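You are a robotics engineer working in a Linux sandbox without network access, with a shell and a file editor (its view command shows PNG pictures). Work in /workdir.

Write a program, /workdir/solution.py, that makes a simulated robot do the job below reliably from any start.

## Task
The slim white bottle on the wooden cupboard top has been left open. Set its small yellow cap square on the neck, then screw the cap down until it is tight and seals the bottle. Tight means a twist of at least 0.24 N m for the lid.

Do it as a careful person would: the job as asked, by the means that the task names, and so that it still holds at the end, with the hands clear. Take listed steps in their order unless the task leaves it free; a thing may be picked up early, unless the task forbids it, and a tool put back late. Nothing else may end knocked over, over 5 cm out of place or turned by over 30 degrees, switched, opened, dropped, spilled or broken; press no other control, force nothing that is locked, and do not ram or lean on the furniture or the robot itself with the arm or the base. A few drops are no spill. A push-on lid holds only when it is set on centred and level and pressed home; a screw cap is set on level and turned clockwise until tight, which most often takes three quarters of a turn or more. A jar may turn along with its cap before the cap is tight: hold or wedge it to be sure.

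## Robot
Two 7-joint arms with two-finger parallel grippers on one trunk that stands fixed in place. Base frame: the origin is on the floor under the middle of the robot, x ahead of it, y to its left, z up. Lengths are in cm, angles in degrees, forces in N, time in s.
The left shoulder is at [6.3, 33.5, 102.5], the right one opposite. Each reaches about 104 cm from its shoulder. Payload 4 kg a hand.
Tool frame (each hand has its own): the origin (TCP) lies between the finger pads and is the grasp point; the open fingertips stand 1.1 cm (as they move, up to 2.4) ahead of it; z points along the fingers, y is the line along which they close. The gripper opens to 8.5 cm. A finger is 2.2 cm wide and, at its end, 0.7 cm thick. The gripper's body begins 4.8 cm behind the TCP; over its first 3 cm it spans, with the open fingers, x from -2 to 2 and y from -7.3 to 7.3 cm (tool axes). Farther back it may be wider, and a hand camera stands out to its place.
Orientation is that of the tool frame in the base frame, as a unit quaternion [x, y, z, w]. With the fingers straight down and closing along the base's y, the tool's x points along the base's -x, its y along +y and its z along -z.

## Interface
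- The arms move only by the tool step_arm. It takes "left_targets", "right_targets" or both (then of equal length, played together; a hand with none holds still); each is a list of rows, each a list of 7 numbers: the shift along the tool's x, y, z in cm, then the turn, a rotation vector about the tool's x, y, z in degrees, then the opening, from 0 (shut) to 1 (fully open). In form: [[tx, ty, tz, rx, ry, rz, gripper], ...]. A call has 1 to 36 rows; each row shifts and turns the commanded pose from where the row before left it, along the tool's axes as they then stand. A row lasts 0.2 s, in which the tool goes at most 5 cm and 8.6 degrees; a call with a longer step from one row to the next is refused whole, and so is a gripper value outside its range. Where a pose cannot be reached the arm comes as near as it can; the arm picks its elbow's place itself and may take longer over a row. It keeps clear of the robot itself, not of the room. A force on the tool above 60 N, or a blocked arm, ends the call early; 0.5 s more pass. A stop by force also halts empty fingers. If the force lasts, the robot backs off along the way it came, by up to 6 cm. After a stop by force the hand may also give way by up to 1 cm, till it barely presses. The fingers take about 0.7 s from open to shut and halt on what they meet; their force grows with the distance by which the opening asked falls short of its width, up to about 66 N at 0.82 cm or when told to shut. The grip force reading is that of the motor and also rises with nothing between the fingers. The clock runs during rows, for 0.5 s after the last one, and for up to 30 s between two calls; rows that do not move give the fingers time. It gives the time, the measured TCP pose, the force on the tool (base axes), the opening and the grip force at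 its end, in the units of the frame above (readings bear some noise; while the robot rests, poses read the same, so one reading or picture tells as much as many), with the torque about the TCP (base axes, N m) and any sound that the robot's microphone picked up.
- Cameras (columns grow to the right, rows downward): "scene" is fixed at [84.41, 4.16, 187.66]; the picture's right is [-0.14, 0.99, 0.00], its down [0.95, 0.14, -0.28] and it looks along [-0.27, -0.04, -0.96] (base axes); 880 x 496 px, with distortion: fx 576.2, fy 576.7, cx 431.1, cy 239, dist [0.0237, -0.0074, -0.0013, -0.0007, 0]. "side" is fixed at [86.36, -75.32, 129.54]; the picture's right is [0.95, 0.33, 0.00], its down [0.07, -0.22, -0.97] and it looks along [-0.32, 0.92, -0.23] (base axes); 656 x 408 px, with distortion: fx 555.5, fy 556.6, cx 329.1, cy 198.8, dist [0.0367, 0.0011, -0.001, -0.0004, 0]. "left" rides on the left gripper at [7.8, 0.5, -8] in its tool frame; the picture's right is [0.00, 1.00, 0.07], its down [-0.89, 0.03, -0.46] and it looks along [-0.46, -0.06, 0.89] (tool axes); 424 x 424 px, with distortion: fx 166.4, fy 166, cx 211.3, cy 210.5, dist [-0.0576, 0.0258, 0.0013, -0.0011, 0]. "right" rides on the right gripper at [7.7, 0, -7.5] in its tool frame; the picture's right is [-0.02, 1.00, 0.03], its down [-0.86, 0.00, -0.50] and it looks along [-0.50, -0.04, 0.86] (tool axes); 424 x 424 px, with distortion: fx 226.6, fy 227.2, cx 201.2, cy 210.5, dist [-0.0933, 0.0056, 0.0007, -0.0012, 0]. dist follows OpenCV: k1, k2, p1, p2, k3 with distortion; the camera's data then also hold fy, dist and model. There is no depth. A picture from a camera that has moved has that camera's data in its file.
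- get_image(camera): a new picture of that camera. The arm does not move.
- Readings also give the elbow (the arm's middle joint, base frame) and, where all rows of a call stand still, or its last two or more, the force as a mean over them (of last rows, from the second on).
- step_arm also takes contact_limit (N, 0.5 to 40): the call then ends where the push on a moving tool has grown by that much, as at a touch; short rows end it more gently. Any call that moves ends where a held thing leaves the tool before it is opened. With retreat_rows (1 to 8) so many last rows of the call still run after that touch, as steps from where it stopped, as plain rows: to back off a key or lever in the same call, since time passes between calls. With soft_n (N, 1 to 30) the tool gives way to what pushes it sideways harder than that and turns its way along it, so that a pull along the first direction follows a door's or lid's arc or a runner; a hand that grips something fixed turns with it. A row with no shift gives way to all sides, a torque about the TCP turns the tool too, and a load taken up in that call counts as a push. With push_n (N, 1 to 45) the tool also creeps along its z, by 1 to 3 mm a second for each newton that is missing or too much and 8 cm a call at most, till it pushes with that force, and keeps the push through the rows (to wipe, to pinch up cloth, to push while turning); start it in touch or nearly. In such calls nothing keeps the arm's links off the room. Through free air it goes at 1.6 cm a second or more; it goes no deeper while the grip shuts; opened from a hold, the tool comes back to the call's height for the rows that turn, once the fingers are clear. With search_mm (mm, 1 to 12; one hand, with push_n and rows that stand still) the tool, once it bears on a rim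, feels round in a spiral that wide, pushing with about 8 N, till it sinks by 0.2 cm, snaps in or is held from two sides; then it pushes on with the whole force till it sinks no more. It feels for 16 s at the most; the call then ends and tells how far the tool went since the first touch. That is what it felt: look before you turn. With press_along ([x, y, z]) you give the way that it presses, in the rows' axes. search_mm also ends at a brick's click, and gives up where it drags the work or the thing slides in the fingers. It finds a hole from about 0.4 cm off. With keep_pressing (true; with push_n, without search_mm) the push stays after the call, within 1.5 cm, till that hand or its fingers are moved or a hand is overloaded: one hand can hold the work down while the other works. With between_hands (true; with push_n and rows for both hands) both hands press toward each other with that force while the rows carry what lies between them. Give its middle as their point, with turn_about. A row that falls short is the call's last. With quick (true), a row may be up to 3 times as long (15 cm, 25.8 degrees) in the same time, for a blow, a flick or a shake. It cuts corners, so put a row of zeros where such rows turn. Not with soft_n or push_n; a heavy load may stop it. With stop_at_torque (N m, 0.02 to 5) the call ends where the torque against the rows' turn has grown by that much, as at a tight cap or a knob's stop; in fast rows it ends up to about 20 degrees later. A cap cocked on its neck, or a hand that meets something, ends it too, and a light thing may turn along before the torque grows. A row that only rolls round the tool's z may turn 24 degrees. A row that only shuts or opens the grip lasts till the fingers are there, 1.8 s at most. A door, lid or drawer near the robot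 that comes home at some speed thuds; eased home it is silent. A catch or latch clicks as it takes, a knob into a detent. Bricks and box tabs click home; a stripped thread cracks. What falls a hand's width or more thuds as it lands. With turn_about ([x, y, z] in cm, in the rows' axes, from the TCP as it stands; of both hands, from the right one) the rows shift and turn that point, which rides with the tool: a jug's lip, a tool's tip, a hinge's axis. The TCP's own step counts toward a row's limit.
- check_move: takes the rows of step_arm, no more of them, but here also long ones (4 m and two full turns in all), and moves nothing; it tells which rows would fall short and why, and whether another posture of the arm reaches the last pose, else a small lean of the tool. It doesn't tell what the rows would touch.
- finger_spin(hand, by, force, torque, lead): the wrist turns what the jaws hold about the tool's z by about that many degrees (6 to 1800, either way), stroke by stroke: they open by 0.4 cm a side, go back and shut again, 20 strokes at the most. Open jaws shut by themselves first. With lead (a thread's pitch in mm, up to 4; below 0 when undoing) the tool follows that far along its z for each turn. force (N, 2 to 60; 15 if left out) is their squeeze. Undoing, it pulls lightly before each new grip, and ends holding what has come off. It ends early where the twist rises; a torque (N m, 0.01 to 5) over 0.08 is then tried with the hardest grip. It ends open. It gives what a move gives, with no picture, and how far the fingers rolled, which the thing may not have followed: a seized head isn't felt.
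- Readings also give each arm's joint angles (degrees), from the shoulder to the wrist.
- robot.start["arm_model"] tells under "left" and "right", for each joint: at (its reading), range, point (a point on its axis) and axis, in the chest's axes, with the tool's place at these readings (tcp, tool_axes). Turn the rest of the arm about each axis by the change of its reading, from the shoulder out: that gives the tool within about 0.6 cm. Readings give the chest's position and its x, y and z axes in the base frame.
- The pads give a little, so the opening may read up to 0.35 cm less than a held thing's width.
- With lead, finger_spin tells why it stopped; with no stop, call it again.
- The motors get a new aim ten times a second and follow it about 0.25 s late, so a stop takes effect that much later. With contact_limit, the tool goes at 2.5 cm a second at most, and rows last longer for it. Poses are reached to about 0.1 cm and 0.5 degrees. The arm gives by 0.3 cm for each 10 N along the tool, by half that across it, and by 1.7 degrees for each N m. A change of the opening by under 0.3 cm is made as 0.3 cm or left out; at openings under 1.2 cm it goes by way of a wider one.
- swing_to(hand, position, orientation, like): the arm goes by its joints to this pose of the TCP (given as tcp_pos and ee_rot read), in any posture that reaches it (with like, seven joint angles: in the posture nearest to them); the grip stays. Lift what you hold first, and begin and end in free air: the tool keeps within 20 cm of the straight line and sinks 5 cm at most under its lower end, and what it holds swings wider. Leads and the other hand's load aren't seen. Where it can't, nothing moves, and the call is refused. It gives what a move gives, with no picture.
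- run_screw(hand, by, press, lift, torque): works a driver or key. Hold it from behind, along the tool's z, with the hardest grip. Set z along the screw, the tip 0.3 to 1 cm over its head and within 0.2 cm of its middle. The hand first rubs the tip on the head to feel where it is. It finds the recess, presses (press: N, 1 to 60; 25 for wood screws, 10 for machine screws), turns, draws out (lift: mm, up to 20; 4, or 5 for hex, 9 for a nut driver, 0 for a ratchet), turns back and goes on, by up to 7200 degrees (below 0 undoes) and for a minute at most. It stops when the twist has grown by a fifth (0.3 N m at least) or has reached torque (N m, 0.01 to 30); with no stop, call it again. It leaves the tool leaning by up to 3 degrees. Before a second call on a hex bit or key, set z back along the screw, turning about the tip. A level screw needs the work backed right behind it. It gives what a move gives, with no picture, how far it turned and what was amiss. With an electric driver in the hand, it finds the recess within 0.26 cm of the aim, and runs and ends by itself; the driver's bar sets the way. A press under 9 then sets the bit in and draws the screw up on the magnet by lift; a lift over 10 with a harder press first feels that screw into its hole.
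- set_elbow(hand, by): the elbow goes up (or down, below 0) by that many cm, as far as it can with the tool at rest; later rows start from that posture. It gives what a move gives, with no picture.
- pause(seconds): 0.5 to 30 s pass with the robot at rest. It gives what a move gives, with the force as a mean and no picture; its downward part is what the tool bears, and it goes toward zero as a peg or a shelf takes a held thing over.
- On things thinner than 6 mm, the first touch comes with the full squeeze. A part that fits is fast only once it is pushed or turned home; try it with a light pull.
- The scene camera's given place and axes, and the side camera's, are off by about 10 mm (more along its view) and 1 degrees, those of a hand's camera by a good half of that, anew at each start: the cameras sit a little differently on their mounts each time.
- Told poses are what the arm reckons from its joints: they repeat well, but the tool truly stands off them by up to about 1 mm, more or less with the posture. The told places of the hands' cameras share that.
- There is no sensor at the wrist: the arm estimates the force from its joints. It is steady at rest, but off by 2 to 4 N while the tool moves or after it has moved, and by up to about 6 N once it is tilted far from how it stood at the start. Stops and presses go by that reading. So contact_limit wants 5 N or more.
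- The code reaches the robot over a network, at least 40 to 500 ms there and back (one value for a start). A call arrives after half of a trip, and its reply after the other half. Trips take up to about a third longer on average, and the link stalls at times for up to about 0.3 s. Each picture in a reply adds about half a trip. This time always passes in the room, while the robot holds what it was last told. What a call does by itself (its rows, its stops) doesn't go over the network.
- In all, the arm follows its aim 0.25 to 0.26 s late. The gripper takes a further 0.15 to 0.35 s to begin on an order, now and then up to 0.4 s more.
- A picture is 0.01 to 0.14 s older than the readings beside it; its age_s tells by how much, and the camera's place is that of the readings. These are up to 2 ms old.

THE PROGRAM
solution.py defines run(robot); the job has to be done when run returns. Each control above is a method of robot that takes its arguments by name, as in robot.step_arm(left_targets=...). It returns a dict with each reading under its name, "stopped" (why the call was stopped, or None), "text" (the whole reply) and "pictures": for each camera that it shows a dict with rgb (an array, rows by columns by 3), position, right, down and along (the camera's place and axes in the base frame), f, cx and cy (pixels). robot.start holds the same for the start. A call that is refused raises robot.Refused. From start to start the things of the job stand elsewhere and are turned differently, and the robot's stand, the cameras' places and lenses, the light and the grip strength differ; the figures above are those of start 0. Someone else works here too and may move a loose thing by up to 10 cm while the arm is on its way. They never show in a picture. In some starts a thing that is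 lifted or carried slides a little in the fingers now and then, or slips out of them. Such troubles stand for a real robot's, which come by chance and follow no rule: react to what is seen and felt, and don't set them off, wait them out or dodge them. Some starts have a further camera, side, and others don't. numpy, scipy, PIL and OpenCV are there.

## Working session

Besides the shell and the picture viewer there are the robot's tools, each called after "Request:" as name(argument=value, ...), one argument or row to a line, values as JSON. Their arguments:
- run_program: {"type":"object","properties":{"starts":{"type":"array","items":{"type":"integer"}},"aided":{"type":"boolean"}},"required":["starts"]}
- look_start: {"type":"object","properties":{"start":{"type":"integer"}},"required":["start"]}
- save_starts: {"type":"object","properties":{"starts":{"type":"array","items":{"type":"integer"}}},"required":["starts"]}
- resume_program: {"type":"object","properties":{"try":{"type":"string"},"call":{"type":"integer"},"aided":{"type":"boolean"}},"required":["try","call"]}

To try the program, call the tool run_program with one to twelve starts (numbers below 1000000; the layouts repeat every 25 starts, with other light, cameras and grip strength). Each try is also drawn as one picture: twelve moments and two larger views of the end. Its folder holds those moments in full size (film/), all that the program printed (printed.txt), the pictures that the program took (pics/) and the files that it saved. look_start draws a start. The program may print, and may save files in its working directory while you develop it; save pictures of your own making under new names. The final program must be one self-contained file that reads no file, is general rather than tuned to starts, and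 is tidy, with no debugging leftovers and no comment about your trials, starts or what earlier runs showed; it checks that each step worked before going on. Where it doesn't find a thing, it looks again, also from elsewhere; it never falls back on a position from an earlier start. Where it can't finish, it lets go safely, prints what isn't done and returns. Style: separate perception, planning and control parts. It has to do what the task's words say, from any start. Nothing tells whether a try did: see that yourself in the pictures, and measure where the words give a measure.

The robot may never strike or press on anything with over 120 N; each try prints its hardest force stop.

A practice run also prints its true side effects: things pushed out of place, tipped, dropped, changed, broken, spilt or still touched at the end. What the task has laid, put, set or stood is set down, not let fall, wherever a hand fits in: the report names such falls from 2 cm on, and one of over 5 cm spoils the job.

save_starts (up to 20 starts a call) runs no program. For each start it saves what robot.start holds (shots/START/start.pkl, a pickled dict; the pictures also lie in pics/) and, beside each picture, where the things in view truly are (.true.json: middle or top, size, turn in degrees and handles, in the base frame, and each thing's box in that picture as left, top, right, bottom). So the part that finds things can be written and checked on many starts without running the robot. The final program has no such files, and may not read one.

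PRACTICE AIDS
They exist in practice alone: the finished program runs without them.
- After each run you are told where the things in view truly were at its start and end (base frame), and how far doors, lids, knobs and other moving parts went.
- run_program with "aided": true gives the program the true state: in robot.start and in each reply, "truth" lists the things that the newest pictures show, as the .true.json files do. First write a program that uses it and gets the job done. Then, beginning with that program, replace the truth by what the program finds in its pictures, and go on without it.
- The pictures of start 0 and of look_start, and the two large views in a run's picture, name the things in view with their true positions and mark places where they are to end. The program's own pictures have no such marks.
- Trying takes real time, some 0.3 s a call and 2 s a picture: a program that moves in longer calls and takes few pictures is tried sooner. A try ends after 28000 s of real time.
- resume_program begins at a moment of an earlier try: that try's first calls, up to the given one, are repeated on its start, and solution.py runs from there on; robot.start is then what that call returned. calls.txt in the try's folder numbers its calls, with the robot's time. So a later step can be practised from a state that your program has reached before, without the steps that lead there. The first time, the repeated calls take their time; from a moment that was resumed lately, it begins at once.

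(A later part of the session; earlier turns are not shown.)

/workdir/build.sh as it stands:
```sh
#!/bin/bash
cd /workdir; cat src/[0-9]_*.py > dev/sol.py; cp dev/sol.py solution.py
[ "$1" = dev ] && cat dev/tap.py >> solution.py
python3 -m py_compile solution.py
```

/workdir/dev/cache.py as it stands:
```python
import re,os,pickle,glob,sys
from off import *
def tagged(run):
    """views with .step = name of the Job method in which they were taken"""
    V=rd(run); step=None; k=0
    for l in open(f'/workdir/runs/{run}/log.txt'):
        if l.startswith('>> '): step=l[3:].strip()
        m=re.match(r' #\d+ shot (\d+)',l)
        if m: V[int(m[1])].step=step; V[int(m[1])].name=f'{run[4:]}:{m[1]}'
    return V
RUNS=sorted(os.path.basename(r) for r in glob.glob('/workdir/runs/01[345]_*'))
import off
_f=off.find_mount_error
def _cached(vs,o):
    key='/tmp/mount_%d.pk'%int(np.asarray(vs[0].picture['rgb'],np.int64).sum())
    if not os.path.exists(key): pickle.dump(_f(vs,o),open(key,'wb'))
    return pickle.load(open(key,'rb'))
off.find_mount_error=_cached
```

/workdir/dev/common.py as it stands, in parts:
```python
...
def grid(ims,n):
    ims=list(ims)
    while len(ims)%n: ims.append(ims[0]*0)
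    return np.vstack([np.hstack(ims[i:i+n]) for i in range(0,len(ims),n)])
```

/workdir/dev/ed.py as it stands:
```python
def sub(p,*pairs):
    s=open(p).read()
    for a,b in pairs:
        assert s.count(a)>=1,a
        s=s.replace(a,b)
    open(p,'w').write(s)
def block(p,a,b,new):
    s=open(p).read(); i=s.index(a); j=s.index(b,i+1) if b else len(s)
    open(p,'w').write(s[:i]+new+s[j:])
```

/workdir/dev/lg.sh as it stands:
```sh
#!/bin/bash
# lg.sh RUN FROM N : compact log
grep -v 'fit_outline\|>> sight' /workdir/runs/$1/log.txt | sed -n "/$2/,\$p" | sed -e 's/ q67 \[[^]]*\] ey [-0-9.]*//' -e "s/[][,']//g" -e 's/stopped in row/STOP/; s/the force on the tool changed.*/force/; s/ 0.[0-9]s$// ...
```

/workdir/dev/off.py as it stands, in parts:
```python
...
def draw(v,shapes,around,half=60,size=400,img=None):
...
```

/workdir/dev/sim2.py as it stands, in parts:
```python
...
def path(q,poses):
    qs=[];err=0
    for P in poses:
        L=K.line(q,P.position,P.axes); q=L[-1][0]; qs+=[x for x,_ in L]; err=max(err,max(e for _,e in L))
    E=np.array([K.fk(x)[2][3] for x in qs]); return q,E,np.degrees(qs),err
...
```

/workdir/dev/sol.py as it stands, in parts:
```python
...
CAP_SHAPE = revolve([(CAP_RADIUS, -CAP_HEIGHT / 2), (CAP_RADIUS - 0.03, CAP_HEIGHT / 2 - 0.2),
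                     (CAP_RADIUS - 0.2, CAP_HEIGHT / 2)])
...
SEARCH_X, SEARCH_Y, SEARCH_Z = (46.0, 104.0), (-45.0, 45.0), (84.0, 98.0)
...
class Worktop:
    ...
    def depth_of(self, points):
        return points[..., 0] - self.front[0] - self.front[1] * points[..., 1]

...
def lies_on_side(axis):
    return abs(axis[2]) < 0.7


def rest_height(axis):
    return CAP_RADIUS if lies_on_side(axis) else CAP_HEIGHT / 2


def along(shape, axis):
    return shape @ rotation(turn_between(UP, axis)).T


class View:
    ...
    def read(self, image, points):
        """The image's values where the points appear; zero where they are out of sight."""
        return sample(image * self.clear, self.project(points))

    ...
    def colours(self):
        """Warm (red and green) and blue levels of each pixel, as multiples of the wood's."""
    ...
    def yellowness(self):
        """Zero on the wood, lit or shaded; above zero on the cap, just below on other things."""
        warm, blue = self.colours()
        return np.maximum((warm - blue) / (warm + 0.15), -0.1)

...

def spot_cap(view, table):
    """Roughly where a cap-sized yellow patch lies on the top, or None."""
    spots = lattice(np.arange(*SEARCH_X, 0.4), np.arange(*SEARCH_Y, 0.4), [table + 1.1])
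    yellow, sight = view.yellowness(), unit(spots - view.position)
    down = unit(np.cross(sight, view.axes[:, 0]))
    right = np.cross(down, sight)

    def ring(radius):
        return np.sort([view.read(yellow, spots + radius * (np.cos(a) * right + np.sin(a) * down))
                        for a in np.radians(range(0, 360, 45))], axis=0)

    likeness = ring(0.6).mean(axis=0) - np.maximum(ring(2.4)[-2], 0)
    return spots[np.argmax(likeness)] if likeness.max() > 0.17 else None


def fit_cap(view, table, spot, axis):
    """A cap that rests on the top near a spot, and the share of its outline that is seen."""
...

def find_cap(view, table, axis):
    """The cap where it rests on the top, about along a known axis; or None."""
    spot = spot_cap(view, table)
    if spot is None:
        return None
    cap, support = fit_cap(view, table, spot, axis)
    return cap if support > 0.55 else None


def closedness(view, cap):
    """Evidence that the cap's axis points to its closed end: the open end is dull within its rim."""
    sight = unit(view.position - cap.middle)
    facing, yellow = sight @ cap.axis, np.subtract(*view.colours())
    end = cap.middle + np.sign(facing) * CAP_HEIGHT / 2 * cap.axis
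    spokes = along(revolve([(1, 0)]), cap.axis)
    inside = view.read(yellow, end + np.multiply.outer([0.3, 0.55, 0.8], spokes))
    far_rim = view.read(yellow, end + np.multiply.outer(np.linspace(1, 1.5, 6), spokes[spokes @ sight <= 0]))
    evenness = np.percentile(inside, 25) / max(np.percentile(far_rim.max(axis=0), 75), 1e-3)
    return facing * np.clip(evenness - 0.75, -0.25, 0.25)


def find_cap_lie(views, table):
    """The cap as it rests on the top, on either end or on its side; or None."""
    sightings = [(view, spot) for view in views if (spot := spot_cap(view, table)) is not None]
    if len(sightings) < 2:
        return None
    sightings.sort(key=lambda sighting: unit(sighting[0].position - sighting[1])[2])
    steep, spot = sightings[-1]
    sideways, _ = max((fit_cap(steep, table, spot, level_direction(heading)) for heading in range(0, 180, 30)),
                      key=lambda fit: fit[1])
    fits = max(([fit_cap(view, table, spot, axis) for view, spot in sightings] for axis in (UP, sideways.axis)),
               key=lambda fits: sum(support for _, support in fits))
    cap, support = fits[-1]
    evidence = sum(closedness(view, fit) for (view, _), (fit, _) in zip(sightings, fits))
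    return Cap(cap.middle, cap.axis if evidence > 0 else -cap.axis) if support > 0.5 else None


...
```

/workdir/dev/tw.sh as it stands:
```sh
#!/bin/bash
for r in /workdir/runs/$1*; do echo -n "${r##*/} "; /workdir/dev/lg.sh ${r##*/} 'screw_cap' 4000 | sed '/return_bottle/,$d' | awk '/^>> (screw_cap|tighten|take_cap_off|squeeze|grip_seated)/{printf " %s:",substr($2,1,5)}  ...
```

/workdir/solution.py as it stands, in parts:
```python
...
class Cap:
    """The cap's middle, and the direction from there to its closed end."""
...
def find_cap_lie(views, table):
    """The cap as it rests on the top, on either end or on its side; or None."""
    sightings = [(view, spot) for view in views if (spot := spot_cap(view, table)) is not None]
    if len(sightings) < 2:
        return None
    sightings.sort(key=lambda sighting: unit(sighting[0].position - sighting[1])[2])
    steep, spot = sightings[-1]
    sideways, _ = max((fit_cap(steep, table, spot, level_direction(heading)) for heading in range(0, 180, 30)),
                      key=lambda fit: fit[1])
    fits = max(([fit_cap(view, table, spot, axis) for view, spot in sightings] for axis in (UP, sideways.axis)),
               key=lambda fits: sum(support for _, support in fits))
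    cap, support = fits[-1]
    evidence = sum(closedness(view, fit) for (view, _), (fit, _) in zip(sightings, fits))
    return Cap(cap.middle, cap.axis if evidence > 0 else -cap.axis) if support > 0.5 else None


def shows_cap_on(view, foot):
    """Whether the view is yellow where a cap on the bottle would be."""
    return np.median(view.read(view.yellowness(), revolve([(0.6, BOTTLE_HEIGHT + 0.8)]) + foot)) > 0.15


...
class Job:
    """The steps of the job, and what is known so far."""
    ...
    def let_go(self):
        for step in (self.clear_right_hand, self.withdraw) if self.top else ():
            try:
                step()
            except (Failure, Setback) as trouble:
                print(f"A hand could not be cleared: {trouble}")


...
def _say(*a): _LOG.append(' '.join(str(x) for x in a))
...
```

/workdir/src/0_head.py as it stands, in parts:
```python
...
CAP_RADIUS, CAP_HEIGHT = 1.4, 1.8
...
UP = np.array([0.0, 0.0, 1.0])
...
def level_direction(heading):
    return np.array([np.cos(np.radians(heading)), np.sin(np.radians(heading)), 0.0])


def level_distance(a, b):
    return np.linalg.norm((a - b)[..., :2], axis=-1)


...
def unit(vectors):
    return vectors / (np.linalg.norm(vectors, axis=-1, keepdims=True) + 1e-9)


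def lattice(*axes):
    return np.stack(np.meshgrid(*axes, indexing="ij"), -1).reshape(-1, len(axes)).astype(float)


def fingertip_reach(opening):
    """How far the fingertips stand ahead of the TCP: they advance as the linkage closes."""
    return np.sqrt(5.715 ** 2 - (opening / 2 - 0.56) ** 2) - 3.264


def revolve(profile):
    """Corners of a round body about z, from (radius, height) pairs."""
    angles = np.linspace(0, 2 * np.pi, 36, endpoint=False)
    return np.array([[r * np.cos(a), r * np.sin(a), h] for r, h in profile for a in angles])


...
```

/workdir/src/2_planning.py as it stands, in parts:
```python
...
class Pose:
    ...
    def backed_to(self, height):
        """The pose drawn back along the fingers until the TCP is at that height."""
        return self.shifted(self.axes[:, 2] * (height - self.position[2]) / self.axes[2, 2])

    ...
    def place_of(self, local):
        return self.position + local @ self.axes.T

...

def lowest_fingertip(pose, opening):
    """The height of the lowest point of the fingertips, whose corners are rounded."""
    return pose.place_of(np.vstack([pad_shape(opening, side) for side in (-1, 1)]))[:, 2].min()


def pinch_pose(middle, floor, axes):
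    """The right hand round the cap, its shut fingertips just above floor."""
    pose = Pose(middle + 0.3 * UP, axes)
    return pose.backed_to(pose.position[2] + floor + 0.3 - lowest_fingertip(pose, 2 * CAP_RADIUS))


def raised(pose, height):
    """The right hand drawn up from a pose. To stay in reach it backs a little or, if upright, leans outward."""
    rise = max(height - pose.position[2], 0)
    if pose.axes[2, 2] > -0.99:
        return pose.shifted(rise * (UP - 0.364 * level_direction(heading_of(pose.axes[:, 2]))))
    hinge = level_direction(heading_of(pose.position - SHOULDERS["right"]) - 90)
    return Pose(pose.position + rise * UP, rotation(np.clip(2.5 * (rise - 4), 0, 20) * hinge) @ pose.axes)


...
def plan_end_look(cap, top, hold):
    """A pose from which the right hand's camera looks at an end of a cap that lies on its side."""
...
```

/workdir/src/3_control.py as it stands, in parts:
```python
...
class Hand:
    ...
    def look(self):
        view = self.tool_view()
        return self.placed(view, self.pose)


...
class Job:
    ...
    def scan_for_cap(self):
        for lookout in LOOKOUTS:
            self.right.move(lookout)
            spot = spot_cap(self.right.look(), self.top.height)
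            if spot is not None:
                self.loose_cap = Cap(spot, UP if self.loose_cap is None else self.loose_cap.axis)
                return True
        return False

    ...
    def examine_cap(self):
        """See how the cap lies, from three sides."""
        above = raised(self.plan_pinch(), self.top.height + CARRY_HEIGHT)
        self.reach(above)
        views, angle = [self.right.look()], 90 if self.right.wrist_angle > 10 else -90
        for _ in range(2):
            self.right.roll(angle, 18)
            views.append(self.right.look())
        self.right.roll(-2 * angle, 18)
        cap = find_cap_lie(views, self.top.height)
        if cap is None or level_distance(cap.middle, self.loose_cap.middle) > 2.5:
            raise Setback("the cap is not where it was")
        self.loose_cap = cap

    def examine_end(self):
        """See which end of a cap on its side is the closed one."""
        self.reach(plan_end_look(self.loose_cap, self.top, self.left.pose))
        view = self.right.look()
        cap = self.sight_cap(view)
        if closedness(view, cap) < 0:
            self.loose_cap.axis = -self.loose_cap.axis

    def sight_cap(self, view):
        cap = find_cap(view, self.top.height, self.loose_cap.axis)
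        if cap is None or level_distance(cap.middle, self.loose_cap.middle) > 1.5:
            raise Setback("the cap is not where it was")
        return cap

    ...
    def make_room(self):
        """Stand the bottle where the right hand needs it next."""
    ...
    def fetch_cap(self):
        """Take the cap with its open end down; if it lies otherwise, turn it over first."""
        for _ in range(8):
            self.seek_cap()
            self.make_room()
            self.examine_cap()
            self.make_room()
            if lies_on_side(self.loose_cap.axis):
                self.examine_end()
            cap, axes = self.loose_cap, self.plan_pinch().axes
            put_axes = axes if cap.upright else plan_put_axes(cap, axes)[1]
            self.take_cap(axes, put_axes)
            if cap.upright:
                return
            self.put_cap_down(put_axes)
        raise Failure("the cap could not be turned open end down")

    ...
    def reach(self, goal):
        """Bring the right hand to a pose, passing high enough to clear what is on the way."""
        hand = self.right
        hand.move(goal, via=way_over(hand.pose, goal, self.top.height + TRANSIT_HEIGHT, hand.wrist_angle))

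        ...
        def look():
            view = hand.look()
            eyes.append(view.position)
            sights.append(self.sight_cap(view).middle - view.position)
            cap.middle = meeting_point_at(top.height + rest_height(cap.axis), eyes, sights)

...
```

View /tmp/o.png

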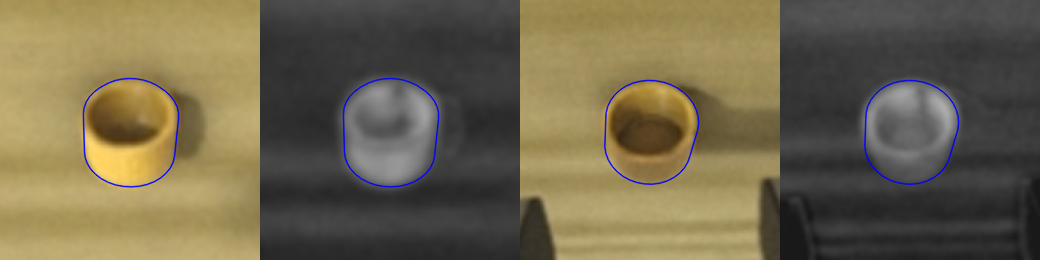

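```bash
cd /workdir/dev; cat > /tmp/e.py <<'E'
from ed import *
H,P,L,C=[f'/workdir/src/{n}.py' for n in ('0_head','1_perception','2_planning','3_control')]
block(P,'def closedness','def find_cap_lie','''def closedness(view, cap):
    """Evidence that the cap's axis points to its closed end: the open end has a dark part within its rim."""
    facing, warm = unit(view.position - cap.middle) @ cap.axis, view.colours()[0]
    end, spokes = cap.middle + np.sign(facing) * CAP_HEIGHT / 2 * cap.axis, along(revolve([(1, 0)]), cap.axis)
    inside, rim = (view.read(warm, end + np.multiply.outer(radii, spokes))
                   for radii in ([0.3, 0.55, 0.8], [1.0, 1.15, 1.3]))
    dark, bright = np.percentile(inside, [7, 93])
    evenness = dark / (min(bright, np.percentile(rim.max(axis=0), 70)) + 1e-9)
    return facing * np.clip(evenness - 0.8, -0.15, 0.15)


''')
sub(P,('return cap if support > 0.55 else None','return cap if support > 0.3 else None'))
sub(C,('''            self.examine_cap()
            self.make_room()
            if lies_on_side(self.loose_cap.axis):
                self.examine_end()
''','''            expected = self.loose_cap.axis
            self.examine_cap()
            self.make_room()
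            if lies_on_side(self.loose_cap.axis):
                self.examine_end(expected)
'''))
block(C,'    def examine_end','    def sight_cap','''    def examine_end(self, expected):
        """See which end of a cap on its side is the closed one, unless it lies as it was put down."""
        cap = self.loose_cap
        evidence = expected @ cap.axis
        if abs(evidence) < 0.9:
            self.reach(plan_end_look(cap, self.top, self.left.pose))
            view = self.right.look()
            evidence = closedness(view, self.sight_cap(view))
        cap.axis = cap.axis if evidence > 0 else -cap.axis

''')
E
PYTHONPATH=. python3 /tmp/e.py; cd ..; ./build.sh dev; cd dev; cat > t8.py <<'E'
from cache import *
from collections import defaultdict
for r in sorted(sum((glob.glob(f'/workdir/runs/{a}*') for a in sys.argv[1:]),[])):
    r=os.path.basename(r); T=tagged(r); L=open(f'/workdir/runs/{r}/log.txt').read()
    z=float(re.search(r'plan_stand \[.* ([\d.]+) *\]',L)[1])
    for b in L.split('>> examine_cap')[1:6]:
        i=int(re.search(r'shot (\d+)',b)[1]); W=T[i:i+3]; c=find_cap_lie(W,z); S=[spot_cap(v,z) for v in W]
        if any(s is None for s in S): print(r,i,'missing',c); continue
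        k=np.argmax([unit(v.position-s)[2] for v,s in zip(W,S)])
        side=max((fit_cap(W[k],z,S[k],level_direction(h)) for h in range(0,180,30)),key=lambda f:f[1])[0]
        F=[[fit_cap(v,z,s,a) for v,s in zip(W,S)] for a in (UP,side.axis)]
        f=lambda x:' '.join('%3d'%(100*y) for y in x)
        print(r[9:],i,'%2d'%round(c.axis[2]),'|',' |'.join(f([u for _,u in g]) for g in F),'|',f([closedness(v,k) for v,(k,_) in zip(W,F[0])]))
E
python3 t8.py 018 023 025
```

```text
0 13  1 |  97  96  96 | 68  63  51 |  12  13  14
0 24  1 | 100  98  96 | 77  58  46 |  12  13  14
10 13  1 | 100 100  95 | 90  56  56 |  11  13  14
10 24  0 |  97  70  65 | 97  95  95 |   0   1   7
10 33  0 |  95  87  87 |100  93  80 |  -5 -11 -14
10 41  0 |  97  88  85 | 98  93  82 |  -7 -12 -14
10 49 -1 |  91  83  78 | 90  60  61 | -11 -13 -14
11 13  1 | 100 100 100 | 87  93  55 |  12  13  14
18 13  1 |  93 100 100 | 83  77  50 |  12  13  14
18 24  1 |  98 100 100 | 78  57  56 |  12  13  14
21 13  1 |  98 100 100 | 93  78  80 |   9  12  14
19 13  1 | 100 100 100 | 93  81  60 |  10  12  14
23 13  1 | 100 100 100 | 92  78  60 |  11  13  14
24 13  1 | 100 100 100 | 72  78  55 |  10  12  14
3 13  1 | 100 100 100 | 83  75  51 |  11  13  14
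27 13  1 |  96  98 100 | 72  78  46 |  12  13  14
27 21  0 |  75  75  60 | 95  95  77 |   3   2   0
27 31  0 |  91  75  68 | 98 100  97 |  -4  -2   6
27 42 -1 |  91  92  87 | 90  82  57 | -12 -13 -14
27 50  0 |  77  73  55 | 96  95 100 |   3   3   3
29 13  1 | 100  95 100 | 96  75  60 |  12  13  14
29 21  0 |  73  76  68 |100  97 100 |   6   4   2
29 30  0 |  92  78  73 | 95  95  97 |  -1   2   6
29 38  0 |  91  86  71 | 93  97 100 |   0   4   7
29 48 -1 |  95  83  91 | 88  80  70 | -12 -13 -14
31 13  1 | 100  93 100 | 76  92  52 |  11  13  14
31 21  0 |  77  73  63 |100 100 100 |   3   0  -3
31 31  0 |  75  65  60 |100 100  98 |   5   7   0
31 41  0 | 100  75  65 |100 100  98 |   3   1   9
31 51 -1 |  98  82  76 | 90  73  67 | -11 -13 -14
```

```bash
cd /workdir/dev; cat > /tmp/e.py <<'E'
from ed import *
H,P,L,C=[f'/workdir/src/{n}.py' for n in ('0_head','1_perception','2_planning','3_control')]
block(P,'    fits = max(([fit_cap','def shows_cap_on','''
    def assess(axis):
        caps, supports = zip(*(fit_cap(view, table, spot, axis) for view, spot in sightings))
        evidence = sum(closedness(view, cap) for (view, _), cap in zip(sightings, caps))
        merit = sum(supports) + (0 if lies_on_side(axis) else 2 * abs(evidence) - 0.2)
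        return merit / len(caps), Cap(caps[-1].middle, np.copysign(1, evidence) * caps[-1].axis)

    merit, cap = max(assess(UP), assess(sideways.axis), key=lambda lie: lie[0])
    return cap if merit > 0.55 else None


''')
sub(C,('''        for step in (self.clear_right_hand, self.withdraw) if self.top else ():
            try:
                step()
            except (Failure, Setback) as trouble:
                print(f"A hand could not be cleared: {trouble}")
''','''        """Leave things as tidy as can be, with both hands empty."""
        steps = [self.clear_right_hand, self.return_bottle] if self.home and self.left.holds else []
        for step in [*steps, self.withdraw] if self.top else []:
            try:
                step()
            except (Failure, Setback) as trouble:
                print(f"Could not tidy up: {trouble}")
'''))
E
PYTHONPATH=. python3 /tmp/e.py; cat > flip.py <<'E'

# first turn the cap upside down by lying about its axis, then let the program recover
_ex, _end, _put = Job.examine_cap, Job.examine_end, Job.put_cap_down
def _ex2(self):
    _ex(self)
    if getattr(self, 'nput', 0) == 0 and self.loose_cap.upright: self.loose_cap.axis = -UP
def _end2(self, expected):
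    n = getattr(self, 'nput', 0)
    _end(self, UP); c = self.loose_cap
    _say('  END', n, c.axis, 'truth', {1: -1, 2: 1, 4: 1, 5: -1}.get(n))
    _end(self, expected)
def _put2(self, axes):
    _put(self, axes); self.nput = getattr(self, 'nput', 0) + 1
Job.examine_cap, Job.examine_end, Job.put_cap_down = _ex2, _end2, _put2
E
cd ..; ./build.sh dev; cat dev/flip.py >> solution.py
```

```text
(no output)
```

Request:
run_program(
  starts=[29,46,40],
)

```text
start 29: the program ran to its end; ended at 562 s after 283 calls; force stops 0; side effects: none; picture: runs/026_start29/film.png
truly, at the start (base frame, cm): micellar water bottle middle [71.8, -2.4, 98.2], turned -174.0 degrees; mug middle [64.3, -42.1, 96.3], turned -53.0 degrees
truly, at the end (base frame, cm): micellar water bottle middle [71.9, -2.4, 98.2], turned -178.0 degrees; lid middle [71.9, -2.4, 104.3], turned 153.0 degrees; lid middle [90.1, 17.7, 99.0], turned -31.0 degrees; lid middle [91.1, 10.9, 99.0], turned -113.0 degrees; scent diffuser mist key middle [83.1, 30.7, 95.3], slid to -0.0 (shut 0.0, open 0.2); oil dropper bottle middle [90.1, 17.7, 95.6], turned -31.0 degrees; oil dropper bottle middle [91.1, 10.9, 95.6], turned -113.0 degrees; scent diffuser lid middle [91.2, 33.9, 104.4], turned to -0.0 degrees (shut 0.0, open 80.0); scent diffuser middle [89.4, 33.9, 96.8], turned -89.0 degrees; teaspoon middle [71.3, -28.8, 92.3], turned -178.0 degrees
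truly, parts that move: scent diffuser mist key slides from 0 (shut) to 2 (open) mm: -0 at the start, -0 to -0 on the way, -0 at the end; scent diffuser lid turns from 0 (shut) to 80 (open) degrees: -0 at the start, -0 to -0 on the way, -0 at the end
Trying again: the cap is not where it was
The cap is tight: 0.53 N m after 272 degrees.
Done: the bottle stands closed in its place.

start 46: the program ran to its end; ended at 609 s after 331 calls; force stops 0; side effects: none; picture: runs/026_start46/film.png
truly, at the start (base frame, cm): micellar water bottle middle [72.4, 7.3, 97.4], turned 63.0 degrees; mug middle [65.5, -21.2, 95.5], turned -140.0 degrees; teaspoon middle [72.7, -12.7, 91.4], turned 175.0 degrees
truly, at the end (base frame, cm): micellar water bottle middle [72.4, 7.4, 97.4], turned 65.0 degrees; lid middle [72.4, 7.4, 103.5], turned -134.0 degrees; teaspoon middle [72.7, -12.7, 91.4], turned 175.0 degrees; lid middle [93.0, 29.5, 98.2], turned -45.0 degrees; mug middle [65.5, -21.2, 95.5], turned -140.0 degrees; oil dropper bottle middle [93.0, 29.5, 94.7], turned -45.0 degrees; lid middle [94.0, 35.4, 98.2], turned -104.0 degrees; oil dropper bottle middle [94.0, 35.4, 94.7], turned -104.0 degrees
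truly, parts that move: kettle lid turns from 0 (shut) to 82 (open) degrees: -0 at the start, -0 to -0 on the way, -0 at the end; scent diffuser mist key slides from 0 (shut) to 2 (open) mm: -0 at the start, -0 to -0 on the way, -0 at the end
Trying again: the cap is not where it was
Trying again: the cap is not where it was
Trying again: the cap is not where it was
Trying again: the cap is not where it was
Trying again: the cap is not where it was
Trying again: the cap is not where it was
The cap is tight: 0.60 N m after 273 degrees.
Done: the bottle stands closed in its place.

start 40: the program ran to its end; ended at 433 s after 211 calls; force stops 0; side effects: none; picture: runs/026_start40/film.png
truly, at the start (base frame, cm): micellar water bottle middle [84.3, 4.1, 98.4], turned 20.0 degrees; teaspoon middle [66.4, -18.1, 92.5], turned 157.0 degrees; mug middle [66.6, -38.1, 96.5], turned -54.0 degrees
truly, at the end (base frame, cm): micellar water bottle middle [84.3, 4.0, 98.4], turned 13.0 degrees; lid middle [84.3, 4.0, 104.5], turned 171.0 degrees; scent diffuser mist key middle [73.8, 43.3, 95.5], slid to -0.0 (shut 0.0, open 0.2); teaspoon middle [66.4, -18.1, 92.5], turned 157.0 degrees; scent diffuser lid middle [81.6, 47.2, 104.6], turned to -0.0 degrees (shut 0.0, open 80.0); mint tea box middle [96.2, 18.6, 144.3], turned 2.0 degrees; scent diffuser middle [79.8, 47.0, 97.0], turned -83.0 degrees; lid middle [101.2, 26.3, 99.2], turned -111.0 degrees; mug middle [66.6, -38.1, 96.5], turned -54.0 degrees; lid middle [99.8, 33.0, 99.2], turned -68.0 degrees; oil dropper bottle middle [101.2, 26.3, 95.8], turned -111.0 degrees
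truly, parts that move: scent diffuser mist key slides from 0 (shut) to 2 (open) mm: -0 at the start, -0 to -0 on the way, -0 at the end; scent diffuser lid turns from 0 (shut) to 80 (open) degrees: -0 at the start, -0 to -0 on the way, -0 at the end; kettle lid turns from 0 (shut) to 82 (open) degrees: -0 at the start, -0 to -0 on the way, -0 at the end
Trying again: a held thing left the fingers
The cap is tight: 0.64 N m after 275 degrees.
Done: the bottle stands closed in its place.
```

```bash
cd /workdir; for s in 29 46 40; do echo == $s; grep 'find_cap_lie\|END\|closedness\|! sight_cap\|! examine\|>> put_cap\|! close_b.*Slip' runs/026_start$s/log.txt | sed 's/ [0-9.]*s$//; s/  = closedness//; s/  = find_cap_lie Cap//; s/[][(),]//g; s/Setback.*//' | awk '/^ -?0\.[0-9]*$/{c=$0; next} /put_cap/{print " PUT"; next} /END/{printf " %s",c} {printf " %s |",$0}' | tr -s ' ' | cut -c1-230; done; grep -h -B4 '! sight_cap' runs/026_start{29,46}/log.txt | cut -c1-100 | grep -v '^--\|>>\|!' | head -14; dev/lg.sh 026_start40 pinch_cap 900 | grep -B12 -m1 Slip | cut -c1-120; dev/tw.sh 026
```

```text
== 29
 70.22 -9.19 92.42 0. 0. 1. | PUT
 65.11 -5.98 93.07 -1. -0.06 -0. | 0.08 END 1 -1. -0.06 -0. truth -1 | PUT
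 65.28 -6.58 92.88 0.99 0.12 -0. | 0.10 END 2 0.99 0.12 -0. truth 1 | PUT
 65.5 -5.65 92.57 -0. -0. -1. | PUT
 64.86 -6.24 93.05 1. 0.09 0. | 0.10 END 4 1. 0.09 0. truth 1 | ! sight_cap | 64.83 -6.23 92.88 1. 0.08 0. | 0.10 END 4 1. 0.08 0. truth 1 | PUT
 65.24 -6.25 92.87 -1. -0.08 -0. | 0.09 END 5 -1. -0.08 -0. truth -1 | PUT
 65.24 -5.99 92.57 0. 0. 1. |
== 46
 81.74 5.26 91.6 0. 0. 1. | PUT
 63.06 -0.8 92.27 -0.99 -0.11 0. | -0.02 END 1 0.99 0.11 -0. truth -1 | PUT
 63.3 -1.08 92.09 1. 0.06 0. | 0.11 END 2 1. 0.06 0. truth 1 | PUT
 63.42 -0.89 91.78 -0. -0. -1. | ! sight_cap | 63.47 -0.85 91.78 -0. -0. -1. | ! sight_cap | 63.47 -0.81 91.78 -0. -0. -1. | ! sight_cap | 63.49 -0.84 91.78 -0. -0. -1. | ! sight_cap | 63.47 -0.82 91.78 -0. -0. -1. | ! sight_cap |
 62.92 -1.2 92.28 -0.99 -0.11 -0. | -0.09 END 4 0.99 0.11 0. truth 1 | PUT
 63.22 -0.99 92.08 -0.99 -0.11 -0. | 0.04 END 5 -0.99 -0.11 -0. truth -1 | PUT
 63.29 -0.98 91.79 0. 0. 1. |
== 40
 75.23 4.82 92.55 0. 0. 1. | PUT
 ! close_bottle Slip'a held thing left the fingers' | 60.35 -1.48 92.83 -0. -0. -1. | PUT
 64.85 -8.33 93.32 0.99 0.12 -0. | 0.11 END 1 0.99 0.12 -0. truth -1 | PUT
 65.05 -6.26 93.14 -1. -0.02 0. | 0.08 END 2 -1. -0.02 0. truth 1 | PUT
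 65.11 -8.07 92.59 0. 0. 1. |
 #160 shot 50 right
  = spot_cap None 0.0s
  = find_cap None 0.0s
  = spot_cap [47.6   3.8  91.98] 0.0s
  = fit_outline ([47.96  3.6  91.78 -3.77] 0.23) 0.0s
  = find_cap None 0.1s
  = spot_cap [47.6   3.8  91.98] 0.0s
  = fit_outline ([48.07  3.64 91.78 -1.3 ] 0.20) 0.0s
  = find_cap None 0.1s
  = spot_cap [47.6   3.8  91.98] 0.0s
  = fit_outline ([48.08  3.67 91.78 -0.33] 0.20) 0.0s
  = find_cap None 0.1s
  = spot_cap [47.6   3.8  91.98] 0.1s
  = fit_outline ([48.11  3.64 91.78 -5.55] 0.20) 0.0s

>> pinch_cap
 #63 R 121.8 73.75 4.41 94.71 F 2.7 0.5 -0.2 w 2.76 21.3
>> put_cap_down
  = plan_put Pose(63.26 -8.1  94.55 hd 5 lean 49)
>> carry_cap
>> check_grip
  = plan_carry (Pose( 68.37   3.1  109.93 hd 14 lean 34) Pose( 68.37   3.1  109.93 hd 14 lean 34) Pose( 68.37   3.1  109
 #64 R 127.2 59.77 -6.74 109.83 F 1.8 1.0 0.4 w 2.27 0.2 heard: thud STOP 22  the held thing left the tool; the commande
  ! carry_cap Slip(a held thing left the fingers)
026_start29  screw: grip_: .04 .04 .06 .06 .10 .04 .04 .04 .21 tight: .53 -.02
026_start40  screw: grip_: -.04 -.00 -.00 -.01 -.03 -.05 -.04 .00 .07 S tight: .28 .64 -.00
026_start46  screw: grip_: .00 .03 .06 -.04 .00 .03 .00 -.04 .06 S tight: .60 -.00
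```

```bash
cd /workdir/dev; cat > t9.py <<'E'
from cache import *
r='026_start46'; T=tagged(r); L=open(f'/workdir/runs/{r}/log.txt').read(); ims=[]
ids=[int(re.findall(r'shot (\d+)',b)[-1]) for b in L.split('  END')[:-1]]+[int(re.findall(r'shot (\d+)',L.split('! sight_cap')[0])[-1])]
for i in ids:
    v=T[i]; m=np.array([63.2,-1,92]); d=np.linalg.norm(v.position-m)
    ims+=[draw(v,[],m,(3 if i!=ids[-1] else 9)*v.focal[0]/d,220)]
cv2.imwrite('/tmp/o.png',grid(ims,5))
E
python3 t9.py
```

```text
(no output)
```

View /tmp/o.png

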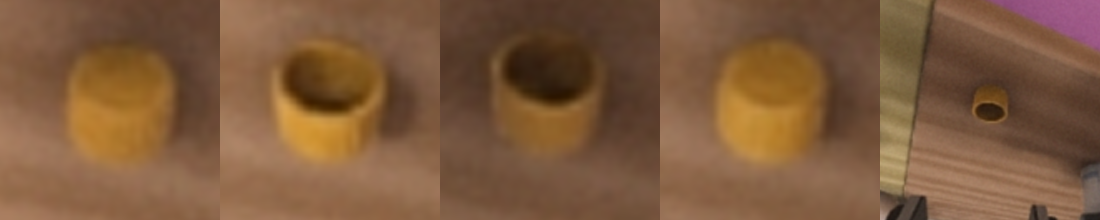

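```bash
cd /workdir/dev; cat > /tmp/e.py <<'E'
from ed import *
H,P,L,C=[f'/workdir/src/{n}.py' for n in ('0_head','1_perception','2_planning','3_control')]
sub(P,('evenness - 0.8,','evenness - 0.78,'),
('''def spot_cap(view, table):
    """Roughly where a cap-sized yellow patch lies on the top, or None."""
    spots = lattice(np.arange(*SEARCH_X, 0.4), np.arange(*SEARCH_Y, 0.4), [table + 1.1])
''','''def spot_cap(view, top, near=None):
    """Roughly where a cap-sized yellow patch lies on the top, anywhere or near a place; or None."""
    spots = lattice(np.arange(*SEARCH_X, 0.4), np.arange(*SEARCH_Y, 0.4), [top.height + 1.1])
    spots = spots[top.depth_of(spots) > -1 if near is None else level_distance(spots, near) < 2.5]
'''),
('likeness.max() > 0.17 else None','likeness.max() > (0.17 if near is None else 0.1) else None'),
('''def find_cap_lie(views, table):
    """The cap as it rests on the top, on either end or on its side; or None."""
    sightings = [(view, spot) for view in views if (spot := spot_cap(view, table)) is not None]
''','''def find_cap_lie(views, top, near):
    """The cap as it rests on the top near a place, on either end or on its side; or None."""
    sightings = [(view, spot) for view in views if (spot := spot_cap(view, top, near)) is not None]
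'''),('fit_cap(steep, table,','fit_cap(steep, top.height,'),('(fit_cap(view, table, spot, axis) for','(fit_cap(view, top.height, spot, axis) for'))
block(P,'def find_cap(','def closedness','''def find_cap(view, table, expected):
    """The cap, if it rests on the top about as expected; else None."""
    cap, support = fit_cap(view, table, expected.middle, expected.axis)
    yellow = np.percentile(view.read(view.yellowness(), cap.middle + 0.8 * along(CAP_SHAPE, cap.axis)), 60)
    return cap if support > 0.3 and yellow > 0.12 and level_distance(cap.middle, expected.middle) < 1.5 else None


''')
sub(C,('spot_cap(self.right.look(), self.top.height)','spot_cap(self.right.look(), self.top)'),
('''        cap = find_cap_lie(views, self.top.height)
        if cap is None or level_distance(cap.middle, self.loose_cap.middle) > 2.5:
''','''        cap = find_cap_lie(views, self.top, self.loose_cap.middle)
        if cap is None:
'''),
('''        cap = find_cap(view, self.top.height, self.loose_cap.axis)
        if cap is None or level_distance(cap.middle, self.loose_cap.middle) > 1.5:
''','''        cap = find_cap(view, self.top.height, self.loose_cap)
        if cap is None:
'''))
block(L,'def lowest_fingertip','def raised','''def lowest_fingertip(pose, opening):
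    return pose.place_of(lattice([-1.1, 1.1], [-opening / 2, opening / 2], [fingertip_reach(opening)]))[:, 2].min()


def pinch_pose(middle, floor, axes):
    """The right hand round the cap, aimed at its top, the shut fingertips just above floor."""
    pose = Pose(middle + CAP_HEIGHT / 2 * UP, axes)
    return pose.backed_to(pose.position[2] + floor + 0.25 - lowest_fingertip(pose, 2 * CAP_RADIUS))


''')
E
PYTHONPATH=. python3 /tmp/e.py; cd ..; ./build.sh dev; cd dev; cat > t11.py <<'E'
from cache import *
for r in sorted(sum((glob.glob(f'/workdir/runs/{a}*') for a in sys.argv[1:]),[])):
    r=os.path.basename(r); T=tagged(r); L=open(f'/workdir/runs/{r}/log.txt').read(); pos=[];neg=[]
    for b in L.split('>> take_cap\n')[1:7]:
        b=b.split('>> pinch_cap')[0].split('>> clear')[0]; m=re.search(r'find_cap Cap\(\[(.*)\] \[(.*)\]',b)
        if not m: continue
        e=Cap(np.array(m[1].split(),float),unit(np.array(m[2].split(),float))); z=e.middle[2]-rest_height(e.axis)
        for i in re.findall(r'shot (\d+)',b):
            v=T[int(i)]
            for out,d in((pos,[0,0,0]),(neg,[0,5,0]),(neg,[-5,0,0])):
                c,u=fit_cap(v,z,e.middle+d,e.axis); y=np.percentile(v.read(v.yellowness(),c.middle+.8*along(CAP_SHAPE,c.axis)),60)
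                dd=level_distance(c.middle,e.middle+d)
                if out is pos or dd<1.5: out.append((u,y,dd))
    print(r,np.min(pos,0)[:2],np.max(pos,0)[2].round(2),'neg',np.max(neg,0)[:2])
E
python3 t11.py 023 024 025 026
```

```text
023_start19 [0.99 0.48] 0.13 neg [0.1  0.07]
023_start23 [0.94 0.33] 0.24 neg [0.11 0.07]
023_start24 [0.82 0.38] 0.15 neg [0.1  0.06]
023_start3 [0.95 0.35] 0.17 neg [0.09 0.04]
024_start25 [0.68 0.26] 0.12 neg [0.48 0.11]
024_start27 [0.9 0.4] 0.08 neg [0.27 0.14]
024_start29 [0.76 0.23] 0.07 neg [0.09 0.08]
024_start31 [0.99 0.46] 0.07 neg [0.11 0.04]
025_start27 [0.7  0.41] 0.26 neg [0.11 0.11]
025_start29 [0.53 0.23] 0.18 neg [0.12 0.09]
025_start31 [0.61 0.35] 0.19 neg [0.1  0.07]
026_start29 [0.64 0.17] 0.27 neg [0.12 0.08]
026_start40 [0.7  0.26] 0.24 neg [0.1  0.14]
026_start46 [0.74 0.3 ] 0.09 neg [0.26 0.07]
```

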